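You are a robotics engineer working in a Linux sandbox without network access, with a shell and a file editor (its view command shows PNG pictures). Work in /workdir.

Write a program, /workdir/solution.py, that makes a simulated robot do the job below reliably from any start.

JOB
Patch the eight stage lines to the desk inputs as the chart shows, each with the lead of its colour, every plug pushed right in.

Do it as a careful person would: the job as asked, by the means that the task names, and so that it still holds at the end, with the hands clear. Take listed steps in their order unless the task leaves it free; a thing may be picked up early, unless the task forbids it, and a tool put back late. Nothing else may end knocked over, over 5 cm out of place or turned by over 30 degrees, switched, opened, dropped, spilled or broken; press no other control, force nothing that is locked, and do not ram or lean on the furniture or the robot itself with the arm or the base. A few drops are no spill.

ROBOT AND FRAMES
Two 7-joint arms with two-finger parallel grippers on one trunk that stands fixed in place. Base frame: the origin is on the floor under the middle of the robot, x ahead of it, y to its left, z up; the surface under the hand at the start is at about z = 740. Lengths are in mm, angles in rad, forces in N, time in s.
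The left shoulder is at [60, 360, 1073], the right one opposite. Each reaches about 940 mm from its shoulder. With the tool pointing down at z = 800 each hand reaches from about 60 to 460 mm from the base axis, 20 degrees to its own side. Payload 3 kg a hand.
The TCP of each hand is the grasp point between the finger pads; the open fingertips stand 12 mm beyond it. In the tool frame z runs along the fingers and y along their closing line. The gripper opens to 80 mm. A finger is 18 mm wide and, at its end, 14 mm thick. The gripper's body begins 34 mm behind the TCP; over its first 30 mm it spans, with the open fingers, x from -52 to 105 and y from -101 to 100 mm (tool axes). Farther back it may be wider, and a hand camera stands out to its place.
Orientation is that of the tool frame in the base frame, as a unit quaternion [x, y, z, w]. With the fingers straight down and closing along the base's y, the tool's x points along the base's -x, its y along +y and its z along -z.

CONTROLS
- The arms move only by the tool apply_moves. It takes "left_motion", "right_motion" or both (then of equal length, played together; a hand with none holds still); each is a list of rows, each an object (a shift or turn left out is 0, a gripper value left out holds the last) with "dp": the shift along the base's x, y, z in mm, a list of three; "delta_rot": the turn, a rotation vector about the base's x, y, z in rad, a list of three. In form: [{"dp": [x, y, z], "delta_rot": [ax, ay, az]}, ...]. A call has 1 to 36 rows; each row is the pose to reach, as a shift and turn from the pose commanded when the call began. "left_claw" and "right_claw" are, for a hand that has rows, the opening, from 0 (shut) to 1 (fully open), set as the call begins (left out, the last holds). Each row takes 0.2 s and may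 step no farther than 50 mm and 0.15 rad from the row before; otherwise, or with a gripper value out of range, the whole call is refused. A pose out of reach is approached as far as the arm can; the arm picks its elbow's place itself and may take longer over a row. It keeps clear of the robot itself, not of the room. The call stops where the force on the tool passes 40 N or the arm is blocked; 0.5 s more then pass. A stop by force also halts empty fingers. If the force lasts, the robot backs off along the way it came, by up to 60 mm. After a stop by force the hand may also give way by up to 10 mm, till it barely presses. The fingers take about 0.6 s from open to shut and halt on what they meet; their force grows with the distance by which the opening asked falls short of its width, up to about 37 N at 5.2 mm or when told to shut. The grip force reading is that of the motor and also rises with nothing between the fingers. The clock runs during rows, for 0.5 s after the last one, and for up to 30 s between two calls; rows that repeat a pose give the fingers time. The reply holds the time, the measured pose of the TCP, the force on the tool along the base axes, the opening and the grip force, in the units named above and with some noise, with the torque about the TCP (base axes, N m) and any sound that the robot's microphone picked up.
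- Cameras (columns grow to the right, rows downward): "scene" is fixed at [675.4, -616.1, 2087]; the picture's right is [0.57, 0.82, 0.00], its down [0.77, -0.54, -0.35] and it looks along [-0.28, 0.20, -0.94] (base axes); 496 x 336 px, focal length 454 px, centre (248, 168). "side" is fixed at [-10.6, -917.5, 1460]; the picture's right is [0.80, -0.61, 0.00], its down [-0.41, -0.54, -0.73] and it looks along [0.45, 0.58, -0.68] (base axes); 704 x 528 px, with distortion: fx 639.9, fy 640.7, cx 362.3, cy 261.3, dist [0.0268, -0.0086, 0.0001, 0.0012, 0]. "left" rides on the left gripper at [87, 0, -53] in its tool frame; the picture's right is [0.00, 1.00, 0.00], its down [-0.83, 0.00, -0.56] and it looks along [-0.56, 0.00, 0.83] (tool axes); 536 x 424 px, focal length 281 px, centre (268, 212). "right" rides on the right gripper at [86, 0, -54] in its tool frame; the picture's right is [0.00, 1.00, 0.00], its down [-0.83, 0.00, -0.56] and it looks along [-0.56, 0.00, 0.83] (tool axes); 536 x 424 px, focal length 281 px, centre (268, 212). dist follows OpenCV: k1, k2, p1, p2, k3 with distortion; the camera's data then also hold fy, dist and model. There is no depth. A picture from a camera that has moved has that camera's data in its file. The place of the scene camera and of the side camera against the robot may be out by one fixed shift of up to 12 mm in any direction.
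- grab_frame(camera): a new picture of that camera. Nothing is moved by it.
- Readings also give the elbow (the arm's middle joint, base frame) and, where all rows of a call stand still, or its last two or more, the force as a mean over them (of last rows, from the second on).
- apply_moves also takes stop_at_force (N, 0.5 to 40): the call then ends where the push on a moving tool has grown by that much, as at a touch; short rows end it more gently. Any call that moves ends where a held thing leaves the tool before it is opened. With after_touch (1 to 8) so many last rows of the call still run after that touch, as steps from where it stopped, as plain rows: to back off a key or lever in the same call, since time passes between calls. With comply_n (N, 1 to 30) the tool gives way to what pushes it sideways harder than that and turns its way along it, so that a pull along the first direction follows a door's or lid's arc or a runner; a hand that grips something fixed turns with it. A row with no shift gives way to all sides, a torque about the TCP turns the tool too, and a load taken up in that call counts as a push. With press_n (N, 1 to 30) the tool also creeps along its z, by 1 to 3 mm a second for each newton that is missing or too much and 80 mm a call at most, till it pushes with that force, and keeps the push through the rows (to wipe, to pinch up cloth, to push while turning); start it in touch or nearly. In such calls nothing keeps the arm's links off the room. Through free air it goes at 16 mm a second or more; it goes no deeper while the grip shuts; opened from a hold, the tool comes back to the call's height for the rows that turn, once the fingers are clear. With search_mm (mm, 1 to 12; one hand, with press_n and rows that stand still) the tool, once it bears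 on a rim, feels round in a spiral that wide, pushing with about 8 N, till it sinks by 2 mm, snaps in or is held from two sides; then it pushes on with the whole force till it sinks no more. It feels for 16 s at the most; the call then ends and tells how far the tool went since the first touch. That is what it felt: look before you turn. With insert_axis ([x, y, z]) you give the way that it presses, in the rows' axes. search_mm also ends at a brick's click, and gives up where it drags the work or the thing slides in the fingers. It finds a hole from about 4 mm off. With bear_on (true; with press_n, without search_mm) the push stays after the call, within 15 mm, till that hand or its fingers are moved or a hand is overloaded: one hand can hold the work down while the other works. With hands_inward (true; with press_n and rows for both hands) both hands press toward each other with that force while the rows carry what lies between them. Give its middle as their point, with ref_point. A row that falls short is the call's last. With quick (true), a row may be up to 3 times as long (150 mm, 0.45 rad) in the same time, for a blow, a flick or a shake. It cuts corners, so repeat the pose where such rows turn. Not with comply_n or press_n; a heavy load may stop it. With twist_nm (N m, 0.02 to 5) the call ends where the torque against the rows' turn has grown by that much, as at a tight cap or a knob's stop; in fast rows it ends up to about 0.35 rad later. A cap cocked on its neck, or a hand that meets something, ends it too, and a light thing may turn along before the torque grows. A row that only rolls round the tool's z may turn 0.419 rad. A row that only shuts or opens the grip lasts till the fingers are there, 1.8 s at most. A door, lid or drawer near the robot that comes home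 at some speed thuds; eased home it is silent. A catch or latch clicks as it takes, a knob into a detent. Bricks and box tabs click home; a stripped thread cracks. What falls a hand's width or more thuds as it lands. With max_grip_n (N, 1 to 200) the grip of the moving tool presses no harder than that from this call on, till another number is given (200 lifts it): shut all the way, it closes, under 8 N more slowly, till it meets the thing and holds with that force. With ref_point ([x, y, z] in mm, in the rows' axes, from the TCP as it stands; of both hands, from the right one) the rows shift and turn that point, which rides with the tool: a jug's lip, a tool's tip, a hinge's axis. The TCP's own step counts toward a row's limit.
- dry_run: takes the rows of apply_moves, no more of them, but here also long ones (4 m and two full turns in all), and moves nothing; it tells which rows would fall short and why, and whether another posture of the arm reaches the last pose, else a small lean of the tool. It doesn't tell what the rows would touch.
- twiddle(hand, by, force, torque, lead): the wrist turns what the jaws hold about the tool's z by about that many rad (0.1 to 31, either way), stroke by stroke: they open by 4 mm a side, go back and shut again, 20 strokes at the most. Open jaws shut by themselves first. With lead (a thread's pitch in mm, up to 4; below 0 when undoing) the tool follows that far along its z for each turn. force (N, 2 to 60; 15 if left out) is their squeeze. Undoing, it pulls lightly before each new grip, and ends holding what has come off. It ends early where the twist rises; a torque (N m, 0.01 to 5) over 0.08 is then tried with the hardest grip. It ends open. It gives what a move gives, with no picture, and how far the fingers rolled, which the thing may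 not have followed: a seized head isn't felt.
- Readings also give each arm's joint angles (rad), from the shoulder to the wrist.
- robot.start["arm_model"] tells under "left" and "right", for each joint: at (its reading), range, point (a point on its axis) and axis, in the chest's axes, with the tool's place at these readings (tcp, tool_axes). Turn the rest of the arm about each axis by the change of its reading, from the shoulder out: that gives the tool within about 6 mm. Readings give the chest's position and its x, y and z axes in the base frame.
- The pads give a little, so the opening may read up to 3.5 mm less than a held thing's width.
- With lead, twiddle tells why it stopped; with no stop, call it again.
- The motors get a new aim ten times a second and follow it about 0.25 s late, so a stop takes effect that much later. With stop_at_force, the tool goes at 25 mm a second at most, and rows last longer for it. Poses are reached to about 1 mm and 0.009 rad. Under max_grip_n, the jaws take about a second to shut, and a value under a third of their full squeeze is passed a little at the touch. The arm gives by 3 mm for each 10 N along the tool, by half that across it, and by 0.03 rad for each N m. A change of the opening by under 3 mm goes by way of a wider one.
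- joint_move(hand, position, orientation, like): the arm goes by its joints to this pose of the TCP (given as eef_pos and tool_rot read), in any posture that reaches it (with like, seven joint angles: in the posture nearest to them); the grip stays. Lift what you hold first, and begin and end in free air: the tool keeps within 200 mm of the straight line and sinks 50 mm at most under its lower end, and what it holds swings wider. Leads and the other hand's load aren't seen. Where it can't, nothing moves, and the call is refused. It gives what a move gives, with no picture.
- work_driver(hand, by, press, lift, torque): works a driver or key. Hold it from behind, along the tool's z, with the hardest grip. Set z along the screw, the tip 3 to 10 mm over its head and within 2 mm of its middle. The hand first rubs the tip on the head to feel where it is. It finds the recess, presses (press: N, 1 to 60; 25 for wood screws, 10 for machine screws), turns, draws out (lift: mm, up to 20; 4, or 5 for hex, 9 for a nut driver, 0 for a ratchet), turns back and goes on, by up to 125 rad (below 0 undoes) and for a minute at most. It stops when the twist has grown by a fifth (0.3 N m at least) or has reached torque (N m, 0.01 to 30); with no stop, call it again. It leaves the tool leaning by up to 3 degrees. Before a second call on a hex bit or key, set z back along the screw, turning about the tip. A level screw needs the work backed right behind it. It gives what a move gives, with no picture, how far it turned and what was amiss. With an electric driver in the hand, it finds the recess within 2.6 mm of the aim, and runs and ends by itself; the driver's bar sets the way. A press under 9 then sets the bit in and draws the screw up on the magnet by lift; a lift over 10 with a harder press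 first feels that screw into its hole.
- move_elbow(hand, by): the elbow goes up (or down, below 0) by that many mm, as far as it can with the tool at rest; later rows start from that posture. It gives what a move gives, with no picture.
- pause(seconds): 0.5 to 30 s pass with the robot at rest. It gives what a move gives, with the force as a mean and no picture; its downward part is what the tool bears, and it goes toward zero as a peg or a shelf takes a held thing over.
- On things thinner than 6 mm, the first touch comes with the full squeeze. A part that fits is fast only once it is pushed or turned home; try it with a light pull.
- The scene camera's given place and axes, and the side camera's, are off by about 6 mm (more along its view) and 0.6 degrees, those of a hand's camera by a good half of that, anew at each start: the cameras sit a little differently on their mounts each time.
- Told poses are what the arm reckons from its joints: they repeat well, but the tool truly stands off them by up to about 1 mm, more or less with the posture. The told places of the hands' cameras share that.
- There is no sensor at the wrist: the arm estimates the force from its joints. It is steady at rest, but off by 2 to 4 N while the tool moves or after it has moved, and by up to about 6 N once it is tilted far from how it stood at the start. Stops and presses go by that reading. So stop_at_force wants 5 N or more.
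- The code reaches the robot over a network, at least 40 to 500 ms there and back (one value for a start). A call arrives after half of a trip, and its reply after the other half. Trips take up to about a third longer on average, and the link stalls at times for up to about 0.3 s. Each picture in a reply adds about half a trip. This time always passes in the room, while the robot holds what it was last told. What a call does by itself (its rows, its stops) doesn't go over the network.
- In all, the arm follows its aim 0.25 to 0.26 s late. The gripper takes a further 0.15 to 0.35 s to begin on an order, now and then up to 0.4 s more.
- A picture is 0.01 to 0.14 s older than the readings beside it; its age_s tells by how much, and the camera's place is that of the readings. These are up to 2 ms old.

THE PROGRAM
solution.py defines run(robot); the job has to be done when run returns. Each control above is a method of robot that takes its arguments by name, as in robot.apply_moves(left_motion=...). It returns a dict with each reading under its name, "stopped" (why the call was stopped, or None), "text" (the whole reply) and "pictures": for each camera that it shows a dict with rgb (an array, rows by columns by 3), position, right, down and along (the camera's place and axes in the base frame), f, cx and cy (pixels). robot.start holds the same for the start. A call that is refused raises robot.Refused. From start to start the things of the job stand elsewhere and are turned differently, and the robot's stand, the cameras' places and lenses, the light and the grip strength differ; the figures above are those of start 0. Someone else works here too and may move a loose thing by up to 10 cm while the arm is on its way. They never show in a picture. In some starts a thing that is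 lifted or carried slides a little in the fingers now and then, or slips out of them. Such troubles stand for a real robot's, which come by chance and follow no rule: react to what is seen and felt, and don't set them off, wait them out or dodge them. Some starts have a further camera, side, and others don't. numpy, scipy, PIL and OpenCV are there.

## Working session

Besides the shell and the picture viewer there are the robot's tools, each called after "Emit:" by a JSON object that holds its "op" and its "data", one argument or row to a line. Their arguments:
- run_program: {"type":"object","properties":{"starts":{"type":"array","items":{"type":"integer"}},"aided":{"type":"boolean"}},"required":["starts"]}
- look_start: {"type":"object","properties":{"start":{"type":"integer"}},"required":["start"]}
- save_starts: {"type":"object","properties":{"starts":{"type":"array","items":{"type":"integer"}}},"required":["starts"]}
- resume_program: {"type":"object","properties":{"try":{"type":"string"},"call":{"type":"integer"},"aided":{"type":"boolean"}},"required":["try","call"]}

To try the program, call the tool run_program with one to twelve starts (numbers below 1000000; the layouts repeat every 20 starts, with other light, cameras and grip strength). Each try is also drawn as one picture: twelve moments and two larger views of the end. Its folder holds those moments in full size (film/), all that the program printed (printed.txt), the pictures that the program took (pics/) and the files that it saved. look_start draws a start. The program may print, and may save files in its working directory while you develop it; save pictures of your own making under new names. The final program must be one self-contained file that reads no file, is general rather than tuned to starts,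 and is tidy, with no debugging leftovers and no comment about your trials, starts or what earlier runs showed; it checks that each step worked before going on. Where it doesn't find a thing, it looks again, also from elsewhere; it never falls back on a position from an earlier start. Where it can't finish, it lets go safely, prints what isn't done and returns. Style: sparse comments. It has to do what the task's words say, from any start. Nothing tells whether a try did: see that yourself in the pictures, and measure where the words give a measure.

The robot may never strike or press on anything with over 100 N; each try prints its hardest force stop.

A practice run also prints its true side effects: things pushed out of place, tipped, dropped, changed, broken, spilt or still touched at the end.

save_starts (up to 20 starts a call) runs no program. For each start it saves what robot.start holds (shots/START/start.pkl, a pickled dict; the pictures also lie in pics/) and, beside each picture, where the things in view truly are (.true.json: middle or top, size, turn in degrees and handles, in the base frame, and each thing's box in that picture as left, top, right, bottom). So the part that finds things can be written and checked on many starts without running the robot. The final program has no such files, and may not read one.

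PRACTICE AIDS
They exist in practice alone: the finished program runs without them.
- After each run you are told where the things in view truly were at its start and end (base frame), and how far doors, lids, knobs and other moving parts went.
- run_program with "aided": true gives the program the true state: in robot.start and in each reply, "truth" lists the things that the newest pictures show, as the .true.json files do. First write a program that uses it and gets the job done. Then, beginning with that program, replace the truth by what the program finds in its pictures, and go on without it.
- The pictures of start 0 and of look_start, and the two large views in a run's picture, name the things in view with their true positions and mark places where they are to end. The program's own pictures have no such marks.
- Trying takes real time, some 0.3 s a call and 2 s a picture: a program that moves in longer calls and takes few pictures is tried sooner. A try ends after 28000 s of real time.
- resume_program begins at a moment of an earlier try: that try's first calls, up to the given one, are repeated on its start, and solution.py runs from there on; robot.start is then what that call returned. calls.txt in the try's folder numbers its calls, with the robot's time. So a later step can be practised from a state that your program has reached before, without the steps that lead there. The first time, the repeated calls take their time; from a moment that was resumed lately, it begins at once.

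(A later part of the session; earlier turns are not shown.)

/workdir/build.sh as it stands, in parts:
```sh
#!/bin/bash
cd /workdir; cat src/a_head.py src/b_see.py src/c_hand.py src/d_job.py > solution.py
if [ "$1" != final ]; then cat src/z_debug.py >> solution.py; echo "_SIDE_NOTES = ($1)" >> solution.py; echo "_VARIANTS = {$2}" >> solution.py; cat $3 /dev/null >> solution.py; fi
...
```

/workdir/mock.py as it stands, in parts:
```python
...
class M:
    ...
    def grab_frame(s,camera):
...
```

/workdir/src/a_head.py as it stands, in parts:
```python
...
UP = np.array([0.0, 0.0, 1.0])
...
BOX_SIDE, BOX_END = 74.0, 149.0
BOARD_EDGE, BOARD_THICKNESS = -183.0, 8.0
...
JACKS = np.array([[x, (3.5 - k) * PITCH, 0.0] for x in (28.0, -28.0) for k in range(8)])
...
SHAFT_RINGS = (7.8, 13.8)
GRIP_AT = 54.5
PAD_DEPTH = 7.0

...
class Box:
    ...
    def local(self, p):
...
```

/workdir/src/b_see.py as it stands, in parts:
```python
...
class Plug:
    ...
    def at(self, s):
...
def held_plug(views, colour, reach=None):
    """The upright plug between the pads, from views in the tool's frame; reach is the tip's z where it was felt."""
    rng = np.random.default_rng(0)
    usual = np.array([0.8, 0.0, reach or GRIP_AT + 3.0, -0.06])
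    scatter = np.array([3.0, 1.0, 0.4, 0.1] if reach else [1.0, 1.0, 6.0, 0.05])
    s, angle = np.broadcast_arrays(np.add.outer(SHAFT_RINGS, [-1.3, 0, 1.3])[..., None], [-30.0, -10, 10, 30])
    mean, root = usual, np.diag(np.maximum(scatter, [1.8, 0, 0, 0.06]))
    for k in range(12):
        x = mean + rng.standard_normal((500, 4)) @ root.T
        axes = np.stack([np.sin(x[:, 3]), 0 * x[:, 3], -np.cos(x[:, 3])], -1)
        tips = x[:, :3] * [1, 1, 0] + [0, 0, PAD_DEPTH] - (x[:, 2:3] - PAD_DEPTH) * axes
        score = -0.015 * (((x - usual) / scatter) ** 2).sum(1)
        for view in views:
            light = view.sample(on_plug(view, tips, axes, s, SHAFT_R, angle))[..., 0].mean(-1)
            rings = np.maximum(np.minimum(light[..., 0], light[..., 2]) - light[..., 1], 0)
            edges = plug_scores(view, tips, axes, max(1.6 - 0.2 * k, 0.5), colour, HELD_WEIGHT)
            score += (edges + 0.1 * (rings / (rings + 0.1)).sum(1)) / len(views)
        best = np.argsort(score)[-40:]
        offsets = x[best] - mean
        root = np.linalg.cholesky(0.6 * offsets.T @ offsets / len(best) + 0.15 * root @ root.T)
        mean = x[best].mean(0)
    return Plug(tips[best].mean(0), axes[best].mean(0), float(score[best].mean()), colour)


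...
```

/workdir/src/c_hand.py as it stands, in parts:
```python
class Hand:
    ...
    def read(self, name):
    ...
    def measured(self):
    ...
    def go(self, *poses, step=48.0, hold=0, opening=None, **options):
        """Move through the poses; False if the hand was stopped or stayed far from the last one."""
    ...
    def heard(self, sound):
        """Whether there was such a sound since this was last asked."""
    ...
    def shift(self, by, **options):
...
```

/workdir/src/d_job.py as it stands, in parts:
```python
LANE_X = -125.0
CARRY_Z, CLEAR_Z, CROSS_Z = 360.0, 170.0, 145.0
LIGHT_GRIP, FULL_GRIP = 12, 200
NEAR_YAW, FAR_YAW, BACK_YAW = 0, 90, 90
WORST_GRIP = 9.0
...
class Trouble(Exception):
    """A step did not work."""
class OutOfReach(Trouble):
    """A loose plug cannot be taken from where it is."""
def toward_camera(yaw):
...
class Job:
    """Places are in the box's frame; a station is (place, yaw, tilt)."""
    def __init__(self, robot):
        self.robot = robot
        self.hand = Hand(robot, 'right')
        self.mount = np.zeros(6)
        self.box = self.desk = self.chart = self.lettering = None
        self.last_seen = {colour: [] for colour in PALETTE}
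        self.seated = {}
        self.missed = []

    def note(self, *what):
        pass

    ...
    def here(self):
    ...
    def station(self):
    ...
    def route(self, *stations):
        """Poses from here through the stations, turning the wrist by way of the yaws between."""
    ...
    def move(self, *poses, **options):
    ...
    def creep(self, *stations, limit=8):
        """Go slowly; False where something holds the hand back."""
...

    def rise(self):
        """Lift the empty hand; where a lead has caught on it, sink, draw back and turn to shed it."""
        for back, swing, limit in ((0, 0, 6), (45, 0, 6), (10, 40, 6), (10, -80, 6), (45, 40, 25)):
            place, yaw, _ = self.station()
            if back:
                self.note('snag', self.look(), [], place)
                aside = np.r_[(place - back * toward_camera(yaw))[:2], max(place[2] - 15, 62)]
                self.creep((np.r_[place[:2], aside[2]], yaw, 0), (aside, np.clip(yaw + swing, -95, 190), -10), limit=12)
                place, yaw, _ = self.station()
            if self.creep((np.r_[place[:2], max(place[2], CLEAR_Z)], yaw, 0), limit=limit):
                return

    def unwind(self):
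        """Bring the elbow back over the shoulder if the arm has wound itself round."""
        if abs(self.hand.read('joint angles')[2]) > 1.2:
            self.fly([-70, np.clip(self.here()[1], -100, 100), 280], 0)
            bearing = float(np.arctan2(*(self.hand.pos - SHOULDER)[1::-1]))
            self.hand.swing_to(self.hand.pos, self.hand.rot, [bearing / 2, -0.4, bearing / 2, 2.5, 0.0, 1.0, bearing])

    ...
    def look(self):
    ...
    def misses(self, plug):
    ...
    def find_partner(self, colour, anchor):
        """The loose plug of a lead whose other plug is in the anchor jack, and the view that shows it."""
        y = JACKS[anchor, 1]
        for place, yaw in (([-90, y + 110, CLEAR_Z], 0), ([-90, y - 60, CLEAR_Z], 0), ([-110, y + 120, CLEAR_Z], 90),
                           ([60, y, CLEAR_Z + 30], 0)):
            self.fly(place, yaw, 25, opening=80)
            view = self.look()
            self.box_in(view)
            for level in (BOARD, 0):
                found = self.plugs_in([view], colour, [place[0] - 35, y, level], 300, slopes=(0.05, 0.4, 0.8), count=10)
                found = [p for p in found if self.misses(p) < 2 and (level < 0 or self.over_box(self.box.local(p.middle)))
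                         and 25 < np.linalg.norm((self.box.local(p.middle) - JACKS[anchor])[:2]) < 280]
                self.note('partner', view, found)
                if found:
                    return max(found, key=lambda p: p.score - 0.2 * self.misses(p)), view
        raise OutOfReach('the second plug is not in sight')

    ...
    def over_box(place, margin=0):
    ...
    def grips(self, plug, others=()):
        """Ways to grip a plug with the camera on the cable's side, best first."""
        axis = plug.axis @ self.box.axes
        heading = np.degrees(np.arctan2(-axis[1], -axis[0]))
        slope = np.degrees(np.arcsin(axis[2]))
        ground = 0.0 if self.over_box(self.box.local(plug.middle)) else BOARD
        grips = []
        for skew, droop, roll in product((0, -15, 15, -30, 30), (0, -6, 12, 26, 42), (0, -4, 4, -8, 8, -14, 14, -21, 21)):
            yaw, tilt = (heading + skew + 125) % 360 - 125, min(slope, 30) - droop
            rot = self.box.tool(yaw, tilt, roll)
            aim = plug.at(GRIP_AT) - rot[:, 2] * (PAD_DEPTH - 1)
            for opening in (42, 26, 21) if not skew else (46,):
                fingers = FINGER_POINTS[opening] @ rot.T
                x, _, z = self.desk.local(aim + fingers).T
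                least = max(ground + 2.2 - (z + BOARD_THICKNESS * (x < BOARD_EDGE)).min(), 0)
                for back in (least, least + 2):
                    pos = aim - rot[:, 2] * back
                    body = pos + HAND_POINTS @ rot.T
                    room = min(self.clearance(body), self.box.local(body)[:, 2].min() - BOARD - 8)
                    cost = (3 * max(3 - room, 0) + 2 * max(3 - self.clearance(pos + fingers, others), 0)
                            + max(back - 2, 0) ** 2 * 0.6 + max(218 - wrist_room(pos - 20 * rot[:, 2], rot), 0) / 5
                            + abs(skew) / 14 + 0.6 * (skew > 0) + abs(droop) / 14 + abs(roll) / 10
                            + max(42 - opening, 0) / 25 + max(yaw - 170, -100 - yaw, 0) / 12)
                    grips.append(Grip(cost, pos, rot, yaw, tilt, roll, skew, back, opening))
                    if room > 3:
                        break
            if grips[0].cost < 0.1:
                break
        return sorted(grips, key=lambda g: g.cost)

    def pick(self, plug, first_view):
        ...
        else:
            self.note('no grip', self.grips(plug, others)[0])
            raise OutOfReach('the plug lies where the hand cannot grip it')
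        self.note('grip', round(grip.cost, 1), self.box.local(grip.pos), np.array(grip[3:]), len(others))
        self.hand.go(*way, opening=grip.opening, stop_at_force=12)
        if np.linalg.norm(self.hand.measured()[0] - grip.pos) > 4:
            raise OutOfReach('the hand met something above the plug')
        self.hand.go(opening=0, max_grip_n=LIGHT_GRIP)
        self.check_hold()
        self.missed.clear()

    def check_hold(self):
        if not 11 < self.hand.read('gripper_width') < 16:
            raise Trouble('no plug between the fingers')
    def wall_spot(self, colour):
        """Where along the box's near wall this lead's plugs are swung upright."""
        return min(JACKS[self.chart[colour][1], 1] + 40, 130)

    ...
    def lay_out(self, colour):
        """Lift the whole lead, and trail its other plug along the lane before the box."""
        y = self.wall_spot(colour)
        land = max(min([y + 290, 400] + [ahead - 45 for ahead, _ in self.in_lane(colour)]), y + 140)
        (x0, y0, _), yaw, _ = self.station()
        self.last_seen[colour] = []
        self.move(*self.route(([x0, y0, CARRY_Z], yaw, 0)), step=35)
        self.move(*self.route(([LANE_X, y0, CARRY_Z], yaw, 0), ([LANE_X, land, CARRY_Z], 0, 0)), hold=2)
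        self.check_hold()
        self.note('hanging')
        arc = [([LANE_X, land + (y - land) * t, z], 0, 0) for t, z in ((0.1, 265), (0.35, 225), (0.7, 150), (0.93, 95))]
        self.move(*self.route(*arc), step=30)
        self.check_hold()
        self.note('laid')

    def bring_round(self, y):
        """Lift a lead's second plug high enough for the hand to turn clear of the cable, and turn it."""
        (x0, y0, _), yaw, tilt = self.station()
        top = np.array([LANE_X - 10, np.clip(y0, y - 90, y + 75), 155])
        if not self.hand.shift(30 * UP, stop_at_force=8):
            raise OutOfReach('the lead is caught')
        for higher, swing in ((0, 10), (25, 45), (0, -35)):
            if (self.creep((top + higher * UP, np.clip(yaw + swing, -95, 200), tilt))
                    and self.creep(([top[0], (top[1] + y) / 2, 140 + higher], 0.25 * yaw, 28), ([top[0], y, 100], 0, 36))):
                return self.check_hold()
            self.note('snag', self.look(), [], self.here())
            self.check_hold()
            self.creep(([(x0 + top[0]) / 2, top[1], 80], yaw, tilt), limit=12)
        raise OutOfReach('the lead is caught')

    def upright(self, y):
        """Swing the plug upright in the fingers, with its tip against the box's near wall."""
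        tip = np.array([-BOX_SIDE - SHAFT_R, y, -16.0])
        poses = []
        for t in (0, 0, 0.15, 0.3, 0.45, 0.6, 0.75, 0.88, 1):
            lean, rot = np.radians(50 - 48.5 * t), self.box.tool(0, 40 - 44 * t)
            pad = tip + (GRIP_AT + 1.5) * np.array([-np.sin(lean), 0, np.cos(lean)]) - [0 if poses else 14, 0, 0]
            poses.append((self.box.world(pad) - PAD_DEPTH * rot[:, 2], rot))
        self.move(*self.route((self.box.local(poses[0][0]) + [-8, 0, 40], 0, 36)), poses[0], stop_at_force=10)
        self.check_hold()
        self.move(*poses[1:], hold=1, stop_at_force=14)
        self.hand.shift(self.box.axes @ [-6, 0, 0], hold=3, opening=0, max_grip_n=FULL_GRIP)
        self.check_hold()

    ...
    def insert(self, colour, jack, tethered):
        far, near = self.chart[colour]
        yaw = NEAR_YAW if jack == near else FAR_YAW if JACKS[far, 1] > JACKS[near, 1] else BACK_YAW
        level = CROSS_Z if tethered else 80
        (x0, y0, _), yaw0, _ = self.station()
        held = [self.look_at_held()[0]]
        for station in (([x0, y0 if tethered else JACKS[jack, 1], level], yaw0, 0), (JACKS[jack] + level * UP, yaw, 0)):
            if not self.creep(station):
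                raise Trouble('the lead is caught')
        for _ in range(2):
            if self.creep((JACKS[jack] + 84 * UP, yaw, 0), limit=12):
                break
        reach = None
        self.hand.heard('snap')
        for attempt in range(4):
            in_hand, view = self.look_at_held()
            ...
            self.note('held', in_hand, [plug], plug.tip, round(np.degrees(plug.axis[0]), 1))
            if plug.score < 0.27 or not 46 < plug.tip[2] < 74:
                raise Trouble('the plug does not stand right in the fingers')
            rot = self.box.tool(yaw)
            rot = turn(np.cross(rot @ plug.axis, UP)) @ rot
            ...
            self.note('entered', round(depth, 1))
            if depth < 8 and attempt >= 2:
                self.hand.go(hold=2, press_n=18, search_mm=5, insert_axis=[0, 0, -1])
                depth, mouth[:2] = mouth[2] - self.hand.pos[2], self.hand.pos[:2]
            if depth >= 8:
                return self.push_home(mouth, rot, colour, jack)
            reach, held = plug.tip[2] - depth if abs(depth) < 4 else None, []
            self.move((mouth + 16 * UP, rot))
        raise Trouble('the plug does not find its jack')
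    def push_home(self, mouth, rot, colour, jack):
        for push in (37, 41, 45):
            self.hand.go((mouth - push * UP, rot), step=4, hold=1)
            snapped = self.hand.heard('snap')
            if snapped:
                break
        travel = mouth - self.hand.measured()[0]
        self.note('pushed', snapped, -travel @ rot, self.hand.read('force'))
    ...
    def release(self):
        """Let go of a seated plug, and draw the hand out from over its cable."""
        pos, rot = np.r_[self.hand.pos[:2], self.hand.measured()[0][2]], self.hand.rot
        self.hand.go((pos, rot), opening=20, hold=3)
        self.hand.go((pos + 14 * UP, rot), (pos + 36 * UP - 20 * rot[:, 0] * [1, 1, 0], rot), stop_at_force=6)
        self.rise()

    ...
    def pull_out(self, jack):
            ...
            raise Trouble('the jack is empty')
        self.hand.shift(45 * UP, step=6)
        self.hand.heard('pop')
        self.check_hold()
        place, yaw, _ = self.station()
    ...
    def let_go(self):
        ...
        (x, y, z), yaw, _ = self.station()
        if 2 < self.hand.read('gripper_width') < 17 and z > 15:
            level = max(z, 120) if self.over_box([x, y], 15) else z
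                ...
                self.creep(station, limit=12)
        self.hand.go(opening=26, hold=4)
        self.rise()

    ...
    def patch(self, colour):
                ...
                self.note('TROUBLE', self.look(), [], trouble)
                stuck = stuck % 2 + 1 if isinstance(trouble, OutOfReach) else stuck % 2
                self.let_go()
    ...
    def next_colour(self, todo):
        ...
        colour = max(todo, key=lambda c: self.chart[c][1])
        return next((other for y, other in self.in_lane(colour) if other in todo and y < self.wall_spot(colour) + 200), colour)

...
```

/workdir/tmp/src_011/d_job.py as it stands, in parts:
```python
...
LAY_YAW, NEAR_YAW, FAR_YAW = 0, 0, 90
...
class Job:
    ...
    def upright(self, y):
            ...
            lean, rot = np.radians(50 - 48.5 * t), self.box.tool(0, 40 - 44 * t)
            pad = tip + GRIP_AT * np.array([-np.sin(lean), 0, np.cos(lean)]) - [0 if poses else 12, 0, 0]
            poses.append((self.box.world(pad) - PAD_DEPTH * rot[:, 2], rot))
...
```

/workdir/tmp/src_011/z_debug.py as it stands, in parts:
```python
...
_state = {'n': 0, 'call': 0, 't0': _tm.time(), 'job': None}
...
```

View /workdir/tmp/o.png

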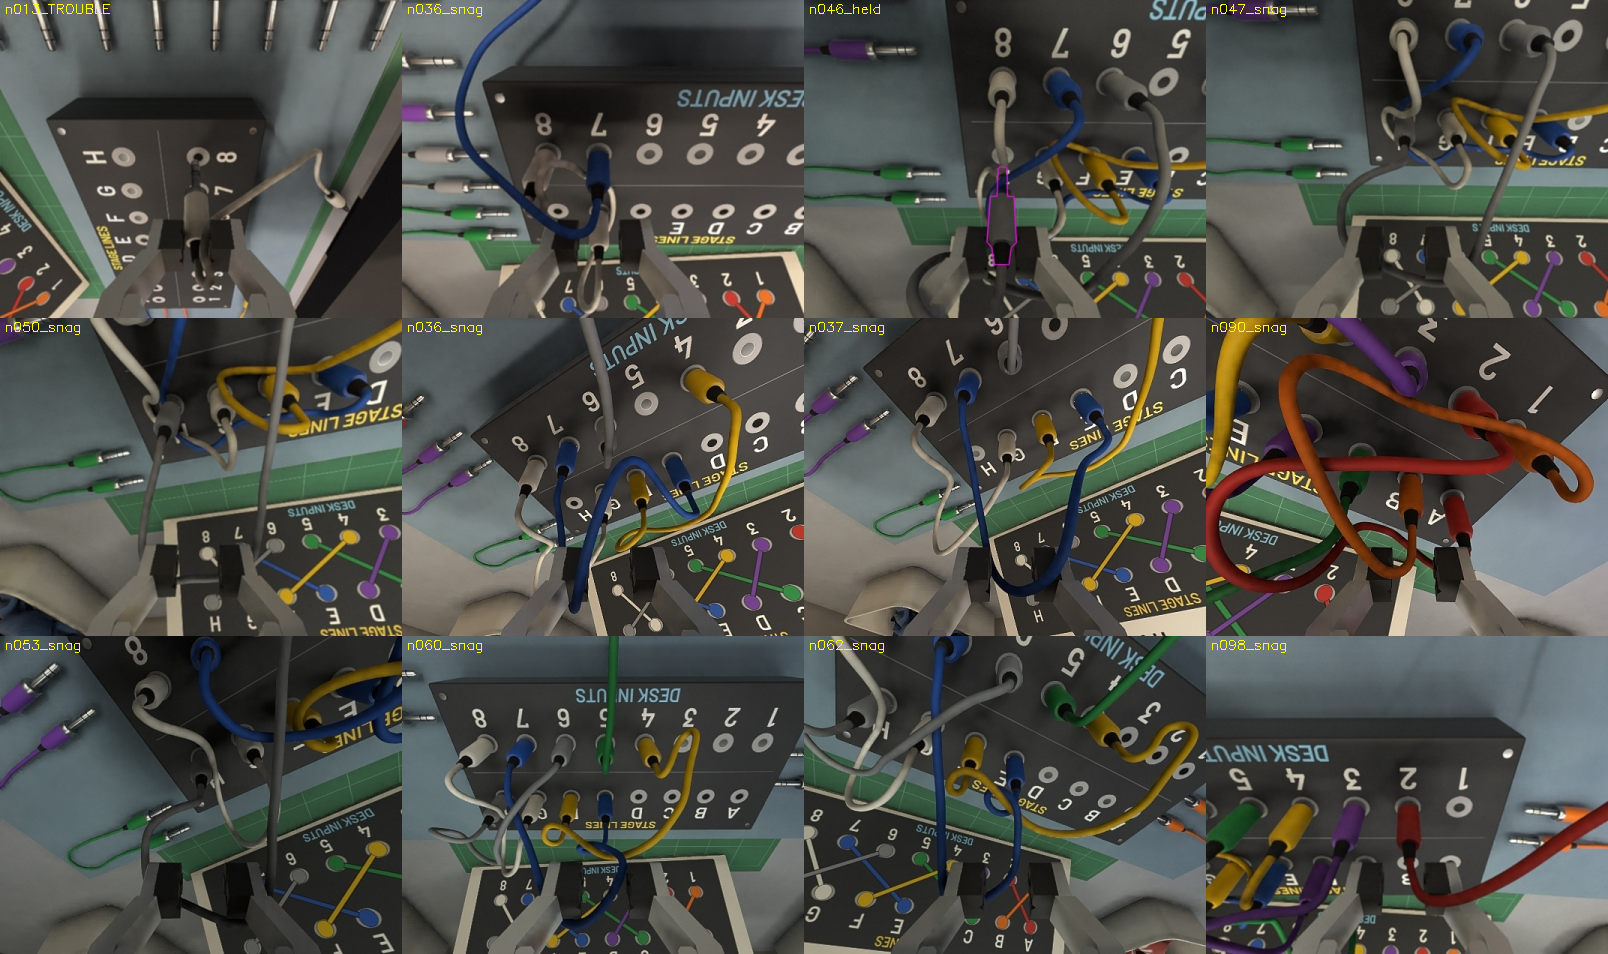

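```bash
cd /workdir && cp -r src tmp/src_016 && python3 - <<'E'
p='src/a_head.py'; s=open(p).read()
s=s.replace("GRIP_AT = 54.5\nPAD_DEPTH = 7.0","GRIP_AT = 56.5\nPAD_DEPTH = 6.0")
open(p,'w').write(s)
p='src/b_see.py'; s=open(p).read()
s=s.replace("[0.8, 0.0, reach or GRIP_AT + 3.0, -0.06]","[1.4, 0.0, reach or GRIP_AT + 4.0, -0.04]").replace("[1.0, 1.0, 6.0, 0.05]","[1.0, 1.5, 5.0, 0.045]").replace("[3.0, 1.0, 0.4, 0.1] if reach","[4.0, 1.5, 0.4, 0.06] if reach")
open(p,'w').write(s)
p='src/d_job.py'; s=open(p).read()
def rep(a,b):
    global s
    assert a in s, a
    s=s.replace(a,b)
rep("NEAR_YAW, FAR_YAW, BACK_YAW = 0, 90, 90","NEAR_YAW, FAR_YAW = -30, 75\nTRAIL_X, WALL_AHEAD, LAY_YAW = -125.0, 40, 0")
rep("""        far, near = self.chart[colour]
        yaw = NEAR_YAW if jack == near else FAR_YAW if JACKS[far, 1] > JACKS[near, 1] else BACK_YAW
""","""        yaw = NEAR_YAW if JACKS[jack, 0] < 0 else FAR_YAW
""")
rep(s[s.index("    def rise(self):"):s.index("    def unwind(self):")],'''    def rise(self):
        """Lift the empty hand; where a lead has caught on it, sink, step aside and turn to shed it."""
        (x, y, _), yaw, _ = self.station()
        for ahead, swing, limit in ((0, 0, 6), (45, 0, 6), (0, 45, 6), (-35, 0, 6), (30, -45, 6), (10, 0, 25)):
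            if ahead or swing:
                self.note('snag', self.look(), [], self.here())
                aside = [x, y, max(self.here()[2] - 25, 62)] + ahead * toward_camera(yaw)
                self.creep((aside, np.clip(yaw + swing, -95, 190), np.clip(ahead / 3, -10, 15)), limit=7)
            place, now, tilt = self.station()
            if self.creep((np.r_[place[:2], max(place[2], CLEAR_Z)], now, tilt), limit=limit):
                return

''')
rep("""        self.hand.go((pos + 14 * UP, rot), (pos + 36 * UP - 20 * rot[:, 0] * [1, 1, 0], rot), stop_at_force=6)
""","""        self.hand.go((pos + 28 * UP, rot), (pos + 45 * UP + 12 * rot[:, 0], rot), stop_at_force=8)
""")
rep('"""Let go of a seated plug, and draw the hand out from over its cable."""','"""Let go of a seated plug, and lift the hand out from among the leads."""')
rep("""        pos, rot = np.r_[self.hand.pos[:2], self.hand.measured()[0][2]], self.hand.rot
""","""        pos, rot = np.r_[self.hand.pos[:2], self.hand.measured()[0][2]], self.hand.rot
        self.carrying = False
""")
rep("""        self.missed = []

    def note""","""        self.missed = []
        self.carrying = False

    def note""")
rep("""        self.check_hold()
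        self.missed.clear()
""","""        self.check_hold()
        self.carrying = True
        self.missed.clear()
""")
rep("if 2 < self.hand.read('gripper_width') < 17 and z > 15:","if self.carrying and self.hand.read('gripper_width') > 2 and z > 15:")
rep("""        self.hand.go(opening=26, hold=4)
""","""        self.carrying = False
        self.hand.go(opening=26, hold=4)
""")
rep("""        self.hand.shift(45 * UP, step=6)
        self.hand.heard('pop')
""","""        self.carrying = True
        place = self.here()
        self.hand.go(*self.route(*[(place + z * UP, yaw, 0) for z, yaw in ((8, 70), (18, 100), (30, 75), (45, 90))]), hold=3)
        self.hand.heard('pop')
""")
rep("aim = plug.at(GRIP_AT) - rot[:, 2] * (PAD_DEPTH - 1)","aim = plug.at(GRIP_AT) - rot[:, 2] * (PAD_DEPTH - 1.5)")
rep("ground + 2.2 -","ground + 0.8 -")
rep("for back in (least, least + 2):","for back in (least, least + 1.2, least + 2.5):")
rep("3 * max(3 - room, 0)","3 * max(1.5 - room, 0)")
rep("if room > 3:","if room > 1.5:")
rep("max(back - 2, 0) ** 2 * 0.6","max(back - 1.5, 0) ** 2 * 0.35")
rep("(GRIP_AT + 1.5) * np.array","GRIP_AT * np.array")
rep("min(JACKS[self.chart[colour][1], 1] + 40, 130)","min(JACKS[self.chart[colour][1], 1] + WALL_AHEAD, 132)")
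rep("([LANE_X, land, CARRY_Z], 0, 0)), hold=2)","([TRAIL_X, land, CARRY_Z], LAY_YAW, 0)), hold=2)")
rep("arc = [([LANE_X, land + (y - land) * t, z], 0, 0)","arc = [([TRAIL_X, land + (y - land) * t, z], LAY_YAW, 0)")
rep("y < self.wall_spot(colour) + 200","y < JACKS[self.chart[colour][1], 1] + 240")
# insertion
rep("""            if plug.score < 0.27 or not 46 < plug.tip[2] < 74:
                raise Trouble('the plug does not stand right in the fingers')
""","""            if plug.score < 0.2 or not 46 < plug.tip[2] < 78:
                raise Trouble('the plug does not stand right in the fingers')
""")
rep("depth, mouth[:2] = mouth[2] - self.hand.pos[2], self.hand.pos[:2]\n            if depth >= 8:","depth, mouth[:2] = mouth[2] - self.hand.pos[2] - max(depth, 0), self.hand.pos[:2]\n            if depth >= 8.5:")
rep("if depth < 8 and attempt >= 2:","if depth < 8.5 and attempt >= 2:")
rep("if abs(depth) < 4 else None","if -4 < depth and attempt < 2 else None")
rep("""            self.hand.go((mouth - push * UP, rot), step=4, hold=1)
            snapped = self.hand.heard('snap')
            if snapped:
                break
""","""            blocked = not self.hand.go((mouth - push * UP, rot), step=4, hold=1, stop_at_force=30)
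            snapped = self.hand.heard('snap')
            if snapped or blocked:
                break
""")
rep("""        self.check_hold()
        self.move(*poses[1:], hold=1, stop_at_force=14)
""","""        self.check_hold()
        self.note('at wall')
        self.move(*poses[1:], hold=1, stop_at_force=14)
        self.note('upright')
""")
# partner
rep("""                found = [p for p in found if self.misses(p) < 2 and (level < 0 or self.over_box(self.box.local(p.middle)))
                         and 25 < np.linalg.norm((self.box.local(p.middle) - JACKS[anchor])[:2]) < 280]
                self.note('partner', view, found)
                if found:
                    return max(found, key=lambda p: p.score - 0.2 * self.misses(p)), view
""","""                found = [p for p in found if merit(p) > 0.3]
                self.note('partner', view, found)
                if found:
                    return max(found, key=merit), view
""")
rep("""        y = JACKS[anchor, 1]
        for place, yaw in""","""        def merit(plug):
            place = self.box.local(plug.middle)
            within = 30 < np.linalg.norm((place - JACKS[anchor])[:2]) < 280 and place[0] > BOARD_EDGE - 38
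            return within * (plug.score - 0.25 * (place[0] > -BOX_SIDE) - 0.1 * self.misses(plug))

        y = JACKS[anchor, 1]
        for place, yaw in""")
rep("stuck = stuck % 2 + 1 if isinstance(trouble, OutOfReach) else stuck % 2","stuck = stuck % 2 + (0 if self.carrying else 2 if isinstance(trouble, OutOfReach) else 1)")
rep("""            if not self.hand.shift(30 * UP""","""            if not self.hand.shift(30 * UP""") if False else None
s=s.replace("raise OutOfReach('the lead is caught')","raise Trouble('the lead is caught')")
open(p,'w').write(s)
E
cat > tmp/x3.py <<'E'


_note0 = Job.note
def _note2(self, *what):
    _note0(self, *what)
    if what[0] == '=====':
        _state['colour'] = what[1]
    if what[0] in ('hanging', 'laid', 'at wall', 'upright', 'held', 'in') and not any(c == _state['colour'] for c in self.seated.values()) or (what[0] == 'in' and what[1].isdigit()):
        o = self.robot.grab_frame(camera='scene')
        _state['n'] += 1
        im = o['pictures']['scene']['rgb']
        if 'side' in self.robot.start['pictures']:
            o = self.robot.grab_frame(camera='side'); im = o['pictures']['side']['rgb']
        cv2.imwrite(f"n{_state['n']:03d}_T_{what[0].replace(' ', '_')}.jpg", im[:, :, ::-1])
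        for t in o.get('truth', []):
            if t['name'].startswith(_state['colour']):
                print('      T', what[0], t['name'], self.box.local(t.get('corners', t['centre'])).round().tolist(), t.get('tilt'), file=_log)
Job.note = _note2
E
./build.sh "" "0: dict(LEADS=3,TRAIL_X=-90,NEAR_YAW=-70), 3: dict(LEADS=3,TRAIL_X=-90,WALL_AHEAD=85), 13: dict(LEADS=3,WALL_AHEAD=85,NEAR_YAW=-70), 16: dict(LEADS=3,TRAIL_X=-115,LAY_YAW=-60,NEAR_YAW=-70)" tmp/x3.py && python3 mock.py 006_start0 009_start0 016_start0 2>&1 | tail -5; ls shots/{0,3,13,16}/pics/*side.png
```

```text
Not done: the red, orange, yellow, green, blue, purple, white lead.
real 91
shots/0/pics/000_side.png
shots/13/pics/000_side.png
shots/16/pics/000_side.png
shots/3/pics/000_side.png
```

```bash
cd /workdir; ls; cat build.sh; wc -l src/*; tail -60 solution.py
```

```text
base.py
bpos.py
build.sh
e1.py
e2.py
e3.py
e4.py
ev.sh
geo.py
held2.py
held3.py
held_data.py
lg.sh
lib.py
m.py
mm.py
mock.py
mont.py
pics
runs
shots
sl.sh
solution.py
src
start0
t1.py
t10.py
t11.py
t2.py
t3.py
t4.py
t5.py
t6.py
t7.py
t8.py
t9.py
tmp
#!/bin/bash
cd /workdir; cat src/a_head.py src/b_see.py src/c_hand.py src/d_job.py > solution.py
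if [ "$1" != final ]; then cat src/z_debug.py >> solution.py; echo "_SIDE_NOTES = ($1)" >> solution.py; echo "_VARIANTS = {$2}" >> solution.py; cat $3 /dev/null >> solution.py; fi
python3 -c "import ast;ast.parse(open('solution.py').read())"
  244 src/a_head.py
  226 src/b_see.py
  113 src/c_hand.py
  578 src/d_job.py
   79 src/z_debug.py
 1240 total
        pic = dict(rgb=view.rgb, f=view.f, cx=view.centre[0] + .5, cy=view.centre[1] + .5, position=view.told_pos,
                   right=view.told_axes[:, 0], down=view.told_axes[:, 1], along=view.told_axes[:, 2])
        _pk.dump(dict(pictures={'right': pic}, mount=self.mount, box=(self.box.origin, self.box.yaw), pose=self.hand.measured(),
                      plugs=[(p.tip, p.axis, p.score, p.colour) for p in plugs], seated=dict(self.seated), truth=_state.get('truth'),
                      width=self.hand.read('gripper_width')), open(name + '.pkl', 'wb'))
        im = view.rgb.copy()
        pr = np.array([(0, 2), (2, 3.175), (30, 3.175), (30, 7), (35, 7), (61, 7), (64, 4.5), (72, 3.3)], float)
        s, r = np.r_[pr[:, 0], pr[::-1, 0]], np.r_[pr[:, 1], -pr[::-1, 1]]
        for p in plugs:
            uv = view.project(on_plug(view, p.tip[None], p.axis[None], s, r, 90 + 0 * s)[0])
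            cv2.polylines(im, [np.rint(uv * 16).astype(np.int32)], True, (255, 0, 255), 1, cv2.LINE_AA, 4)
        cv2.imwrite(name + '.jpg', im[:, :, ::-1])
        what[0:3] = [name, [(p.colour, self.box.local(p.middle).round() if what[0] != 'held' else '', 'hd', round(np.degrees(np.arctan2(-p.axis[1], -p.axis[0]))), 'sl', round(np.degrees(np.arcsin(p.axis[2]))), round(p.score, 2)) for p in plugs]]
    elif what[0] in _SIDE_NOTES and 'side' in self.robot.start['pictures']:
        _state['n'] += 1
        cv2.imwrite(f"n{_state['n']:03d}_side_{what[0].replace(' ', '_')}.jpg", self.robot.grab_frame(camera='side')['pictures']['side']['rgb'][:, :, ::-1])
    print(*what, file=_log)


Job.note = _note
_run = run


import os as _os
_START = int(_os.getcwd().split('start')[-1]) if 'start' in _os.getcwd() else -1


def run(robot):
    globals().update(_VARIANTS.get(_START, {}))
    _run(_Robot(robot))
    print('real', round(_tm.time() - _state['t0']))


def _restore(robot, path, yaw):
    job = Job(_Robot(robot))
    o = _pk.load(open('/workdir/runs/' + path, 'rb'))
    job.mount, job.box, job.seated, job.yaw = o['mount'], Box(*o['box']), o['seated'], yaw
    job.chart = {'red': (0, 9), 'orange': (1, 8), 'yellow': (5, 11), 'green': (2, 12), 'blue': (4, 14), 'purple': (3, 10), 'white': (6, 15), 'grey': (7, 13)}
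    _state['job'] = job
    return job
_SIDE_NOTES = ()
_VARIANTS = {0: dict(LEADS=3,TRAIL_X=-90,NEAR_YAW=-70), 3: dict(LEADS=3,TRAIL_X=-90,WALL_AHEAD=85), 13: dict(LEADS=3,WALL_AHEAD=85,NEAR_YAW=-70), 16: dict(LEADS=3,TRAIL_X=-115,LAY_YAW=-60,NEAR_YAW=-70)}


_note0 = Job.note
def _note2(self, *what):
    _note0(self, *what)
    if what[0] == '=====':
        _state['colour'] = what[1]
    if what[0] in ('hanging', 'laid', 'at wall', 'upright', 'held', 'in') and not any(c == _state['colour'] for c in self.seated.values()) or (what[0] == 'in' and what[1].isdigit()):
        o = self.robot.grab_frame(camera='scene')
        _state['n'] += 1
        im = o['pictures']['scene']['rgb']
        if 'side' in self.robot.start['pictures']:
            o = self.robot.grab_frame(camera='side'); im = o['pictures']['side']['rgb']
        cv2.imwrite(f"n{_state['n']:03d}_T_{what[0].replace(' ', '_')}.jpg", im[:, :, ::-1])
        for t in o.get('truth', []):
            if t['name'].startswith(_state['colour']):
                print('      T', what[0], t['name'], self.box.local(t.get('corners', t['centre'])).round().tolist(), t.get('tilt'), file=_log)
Job.note = _note2
```

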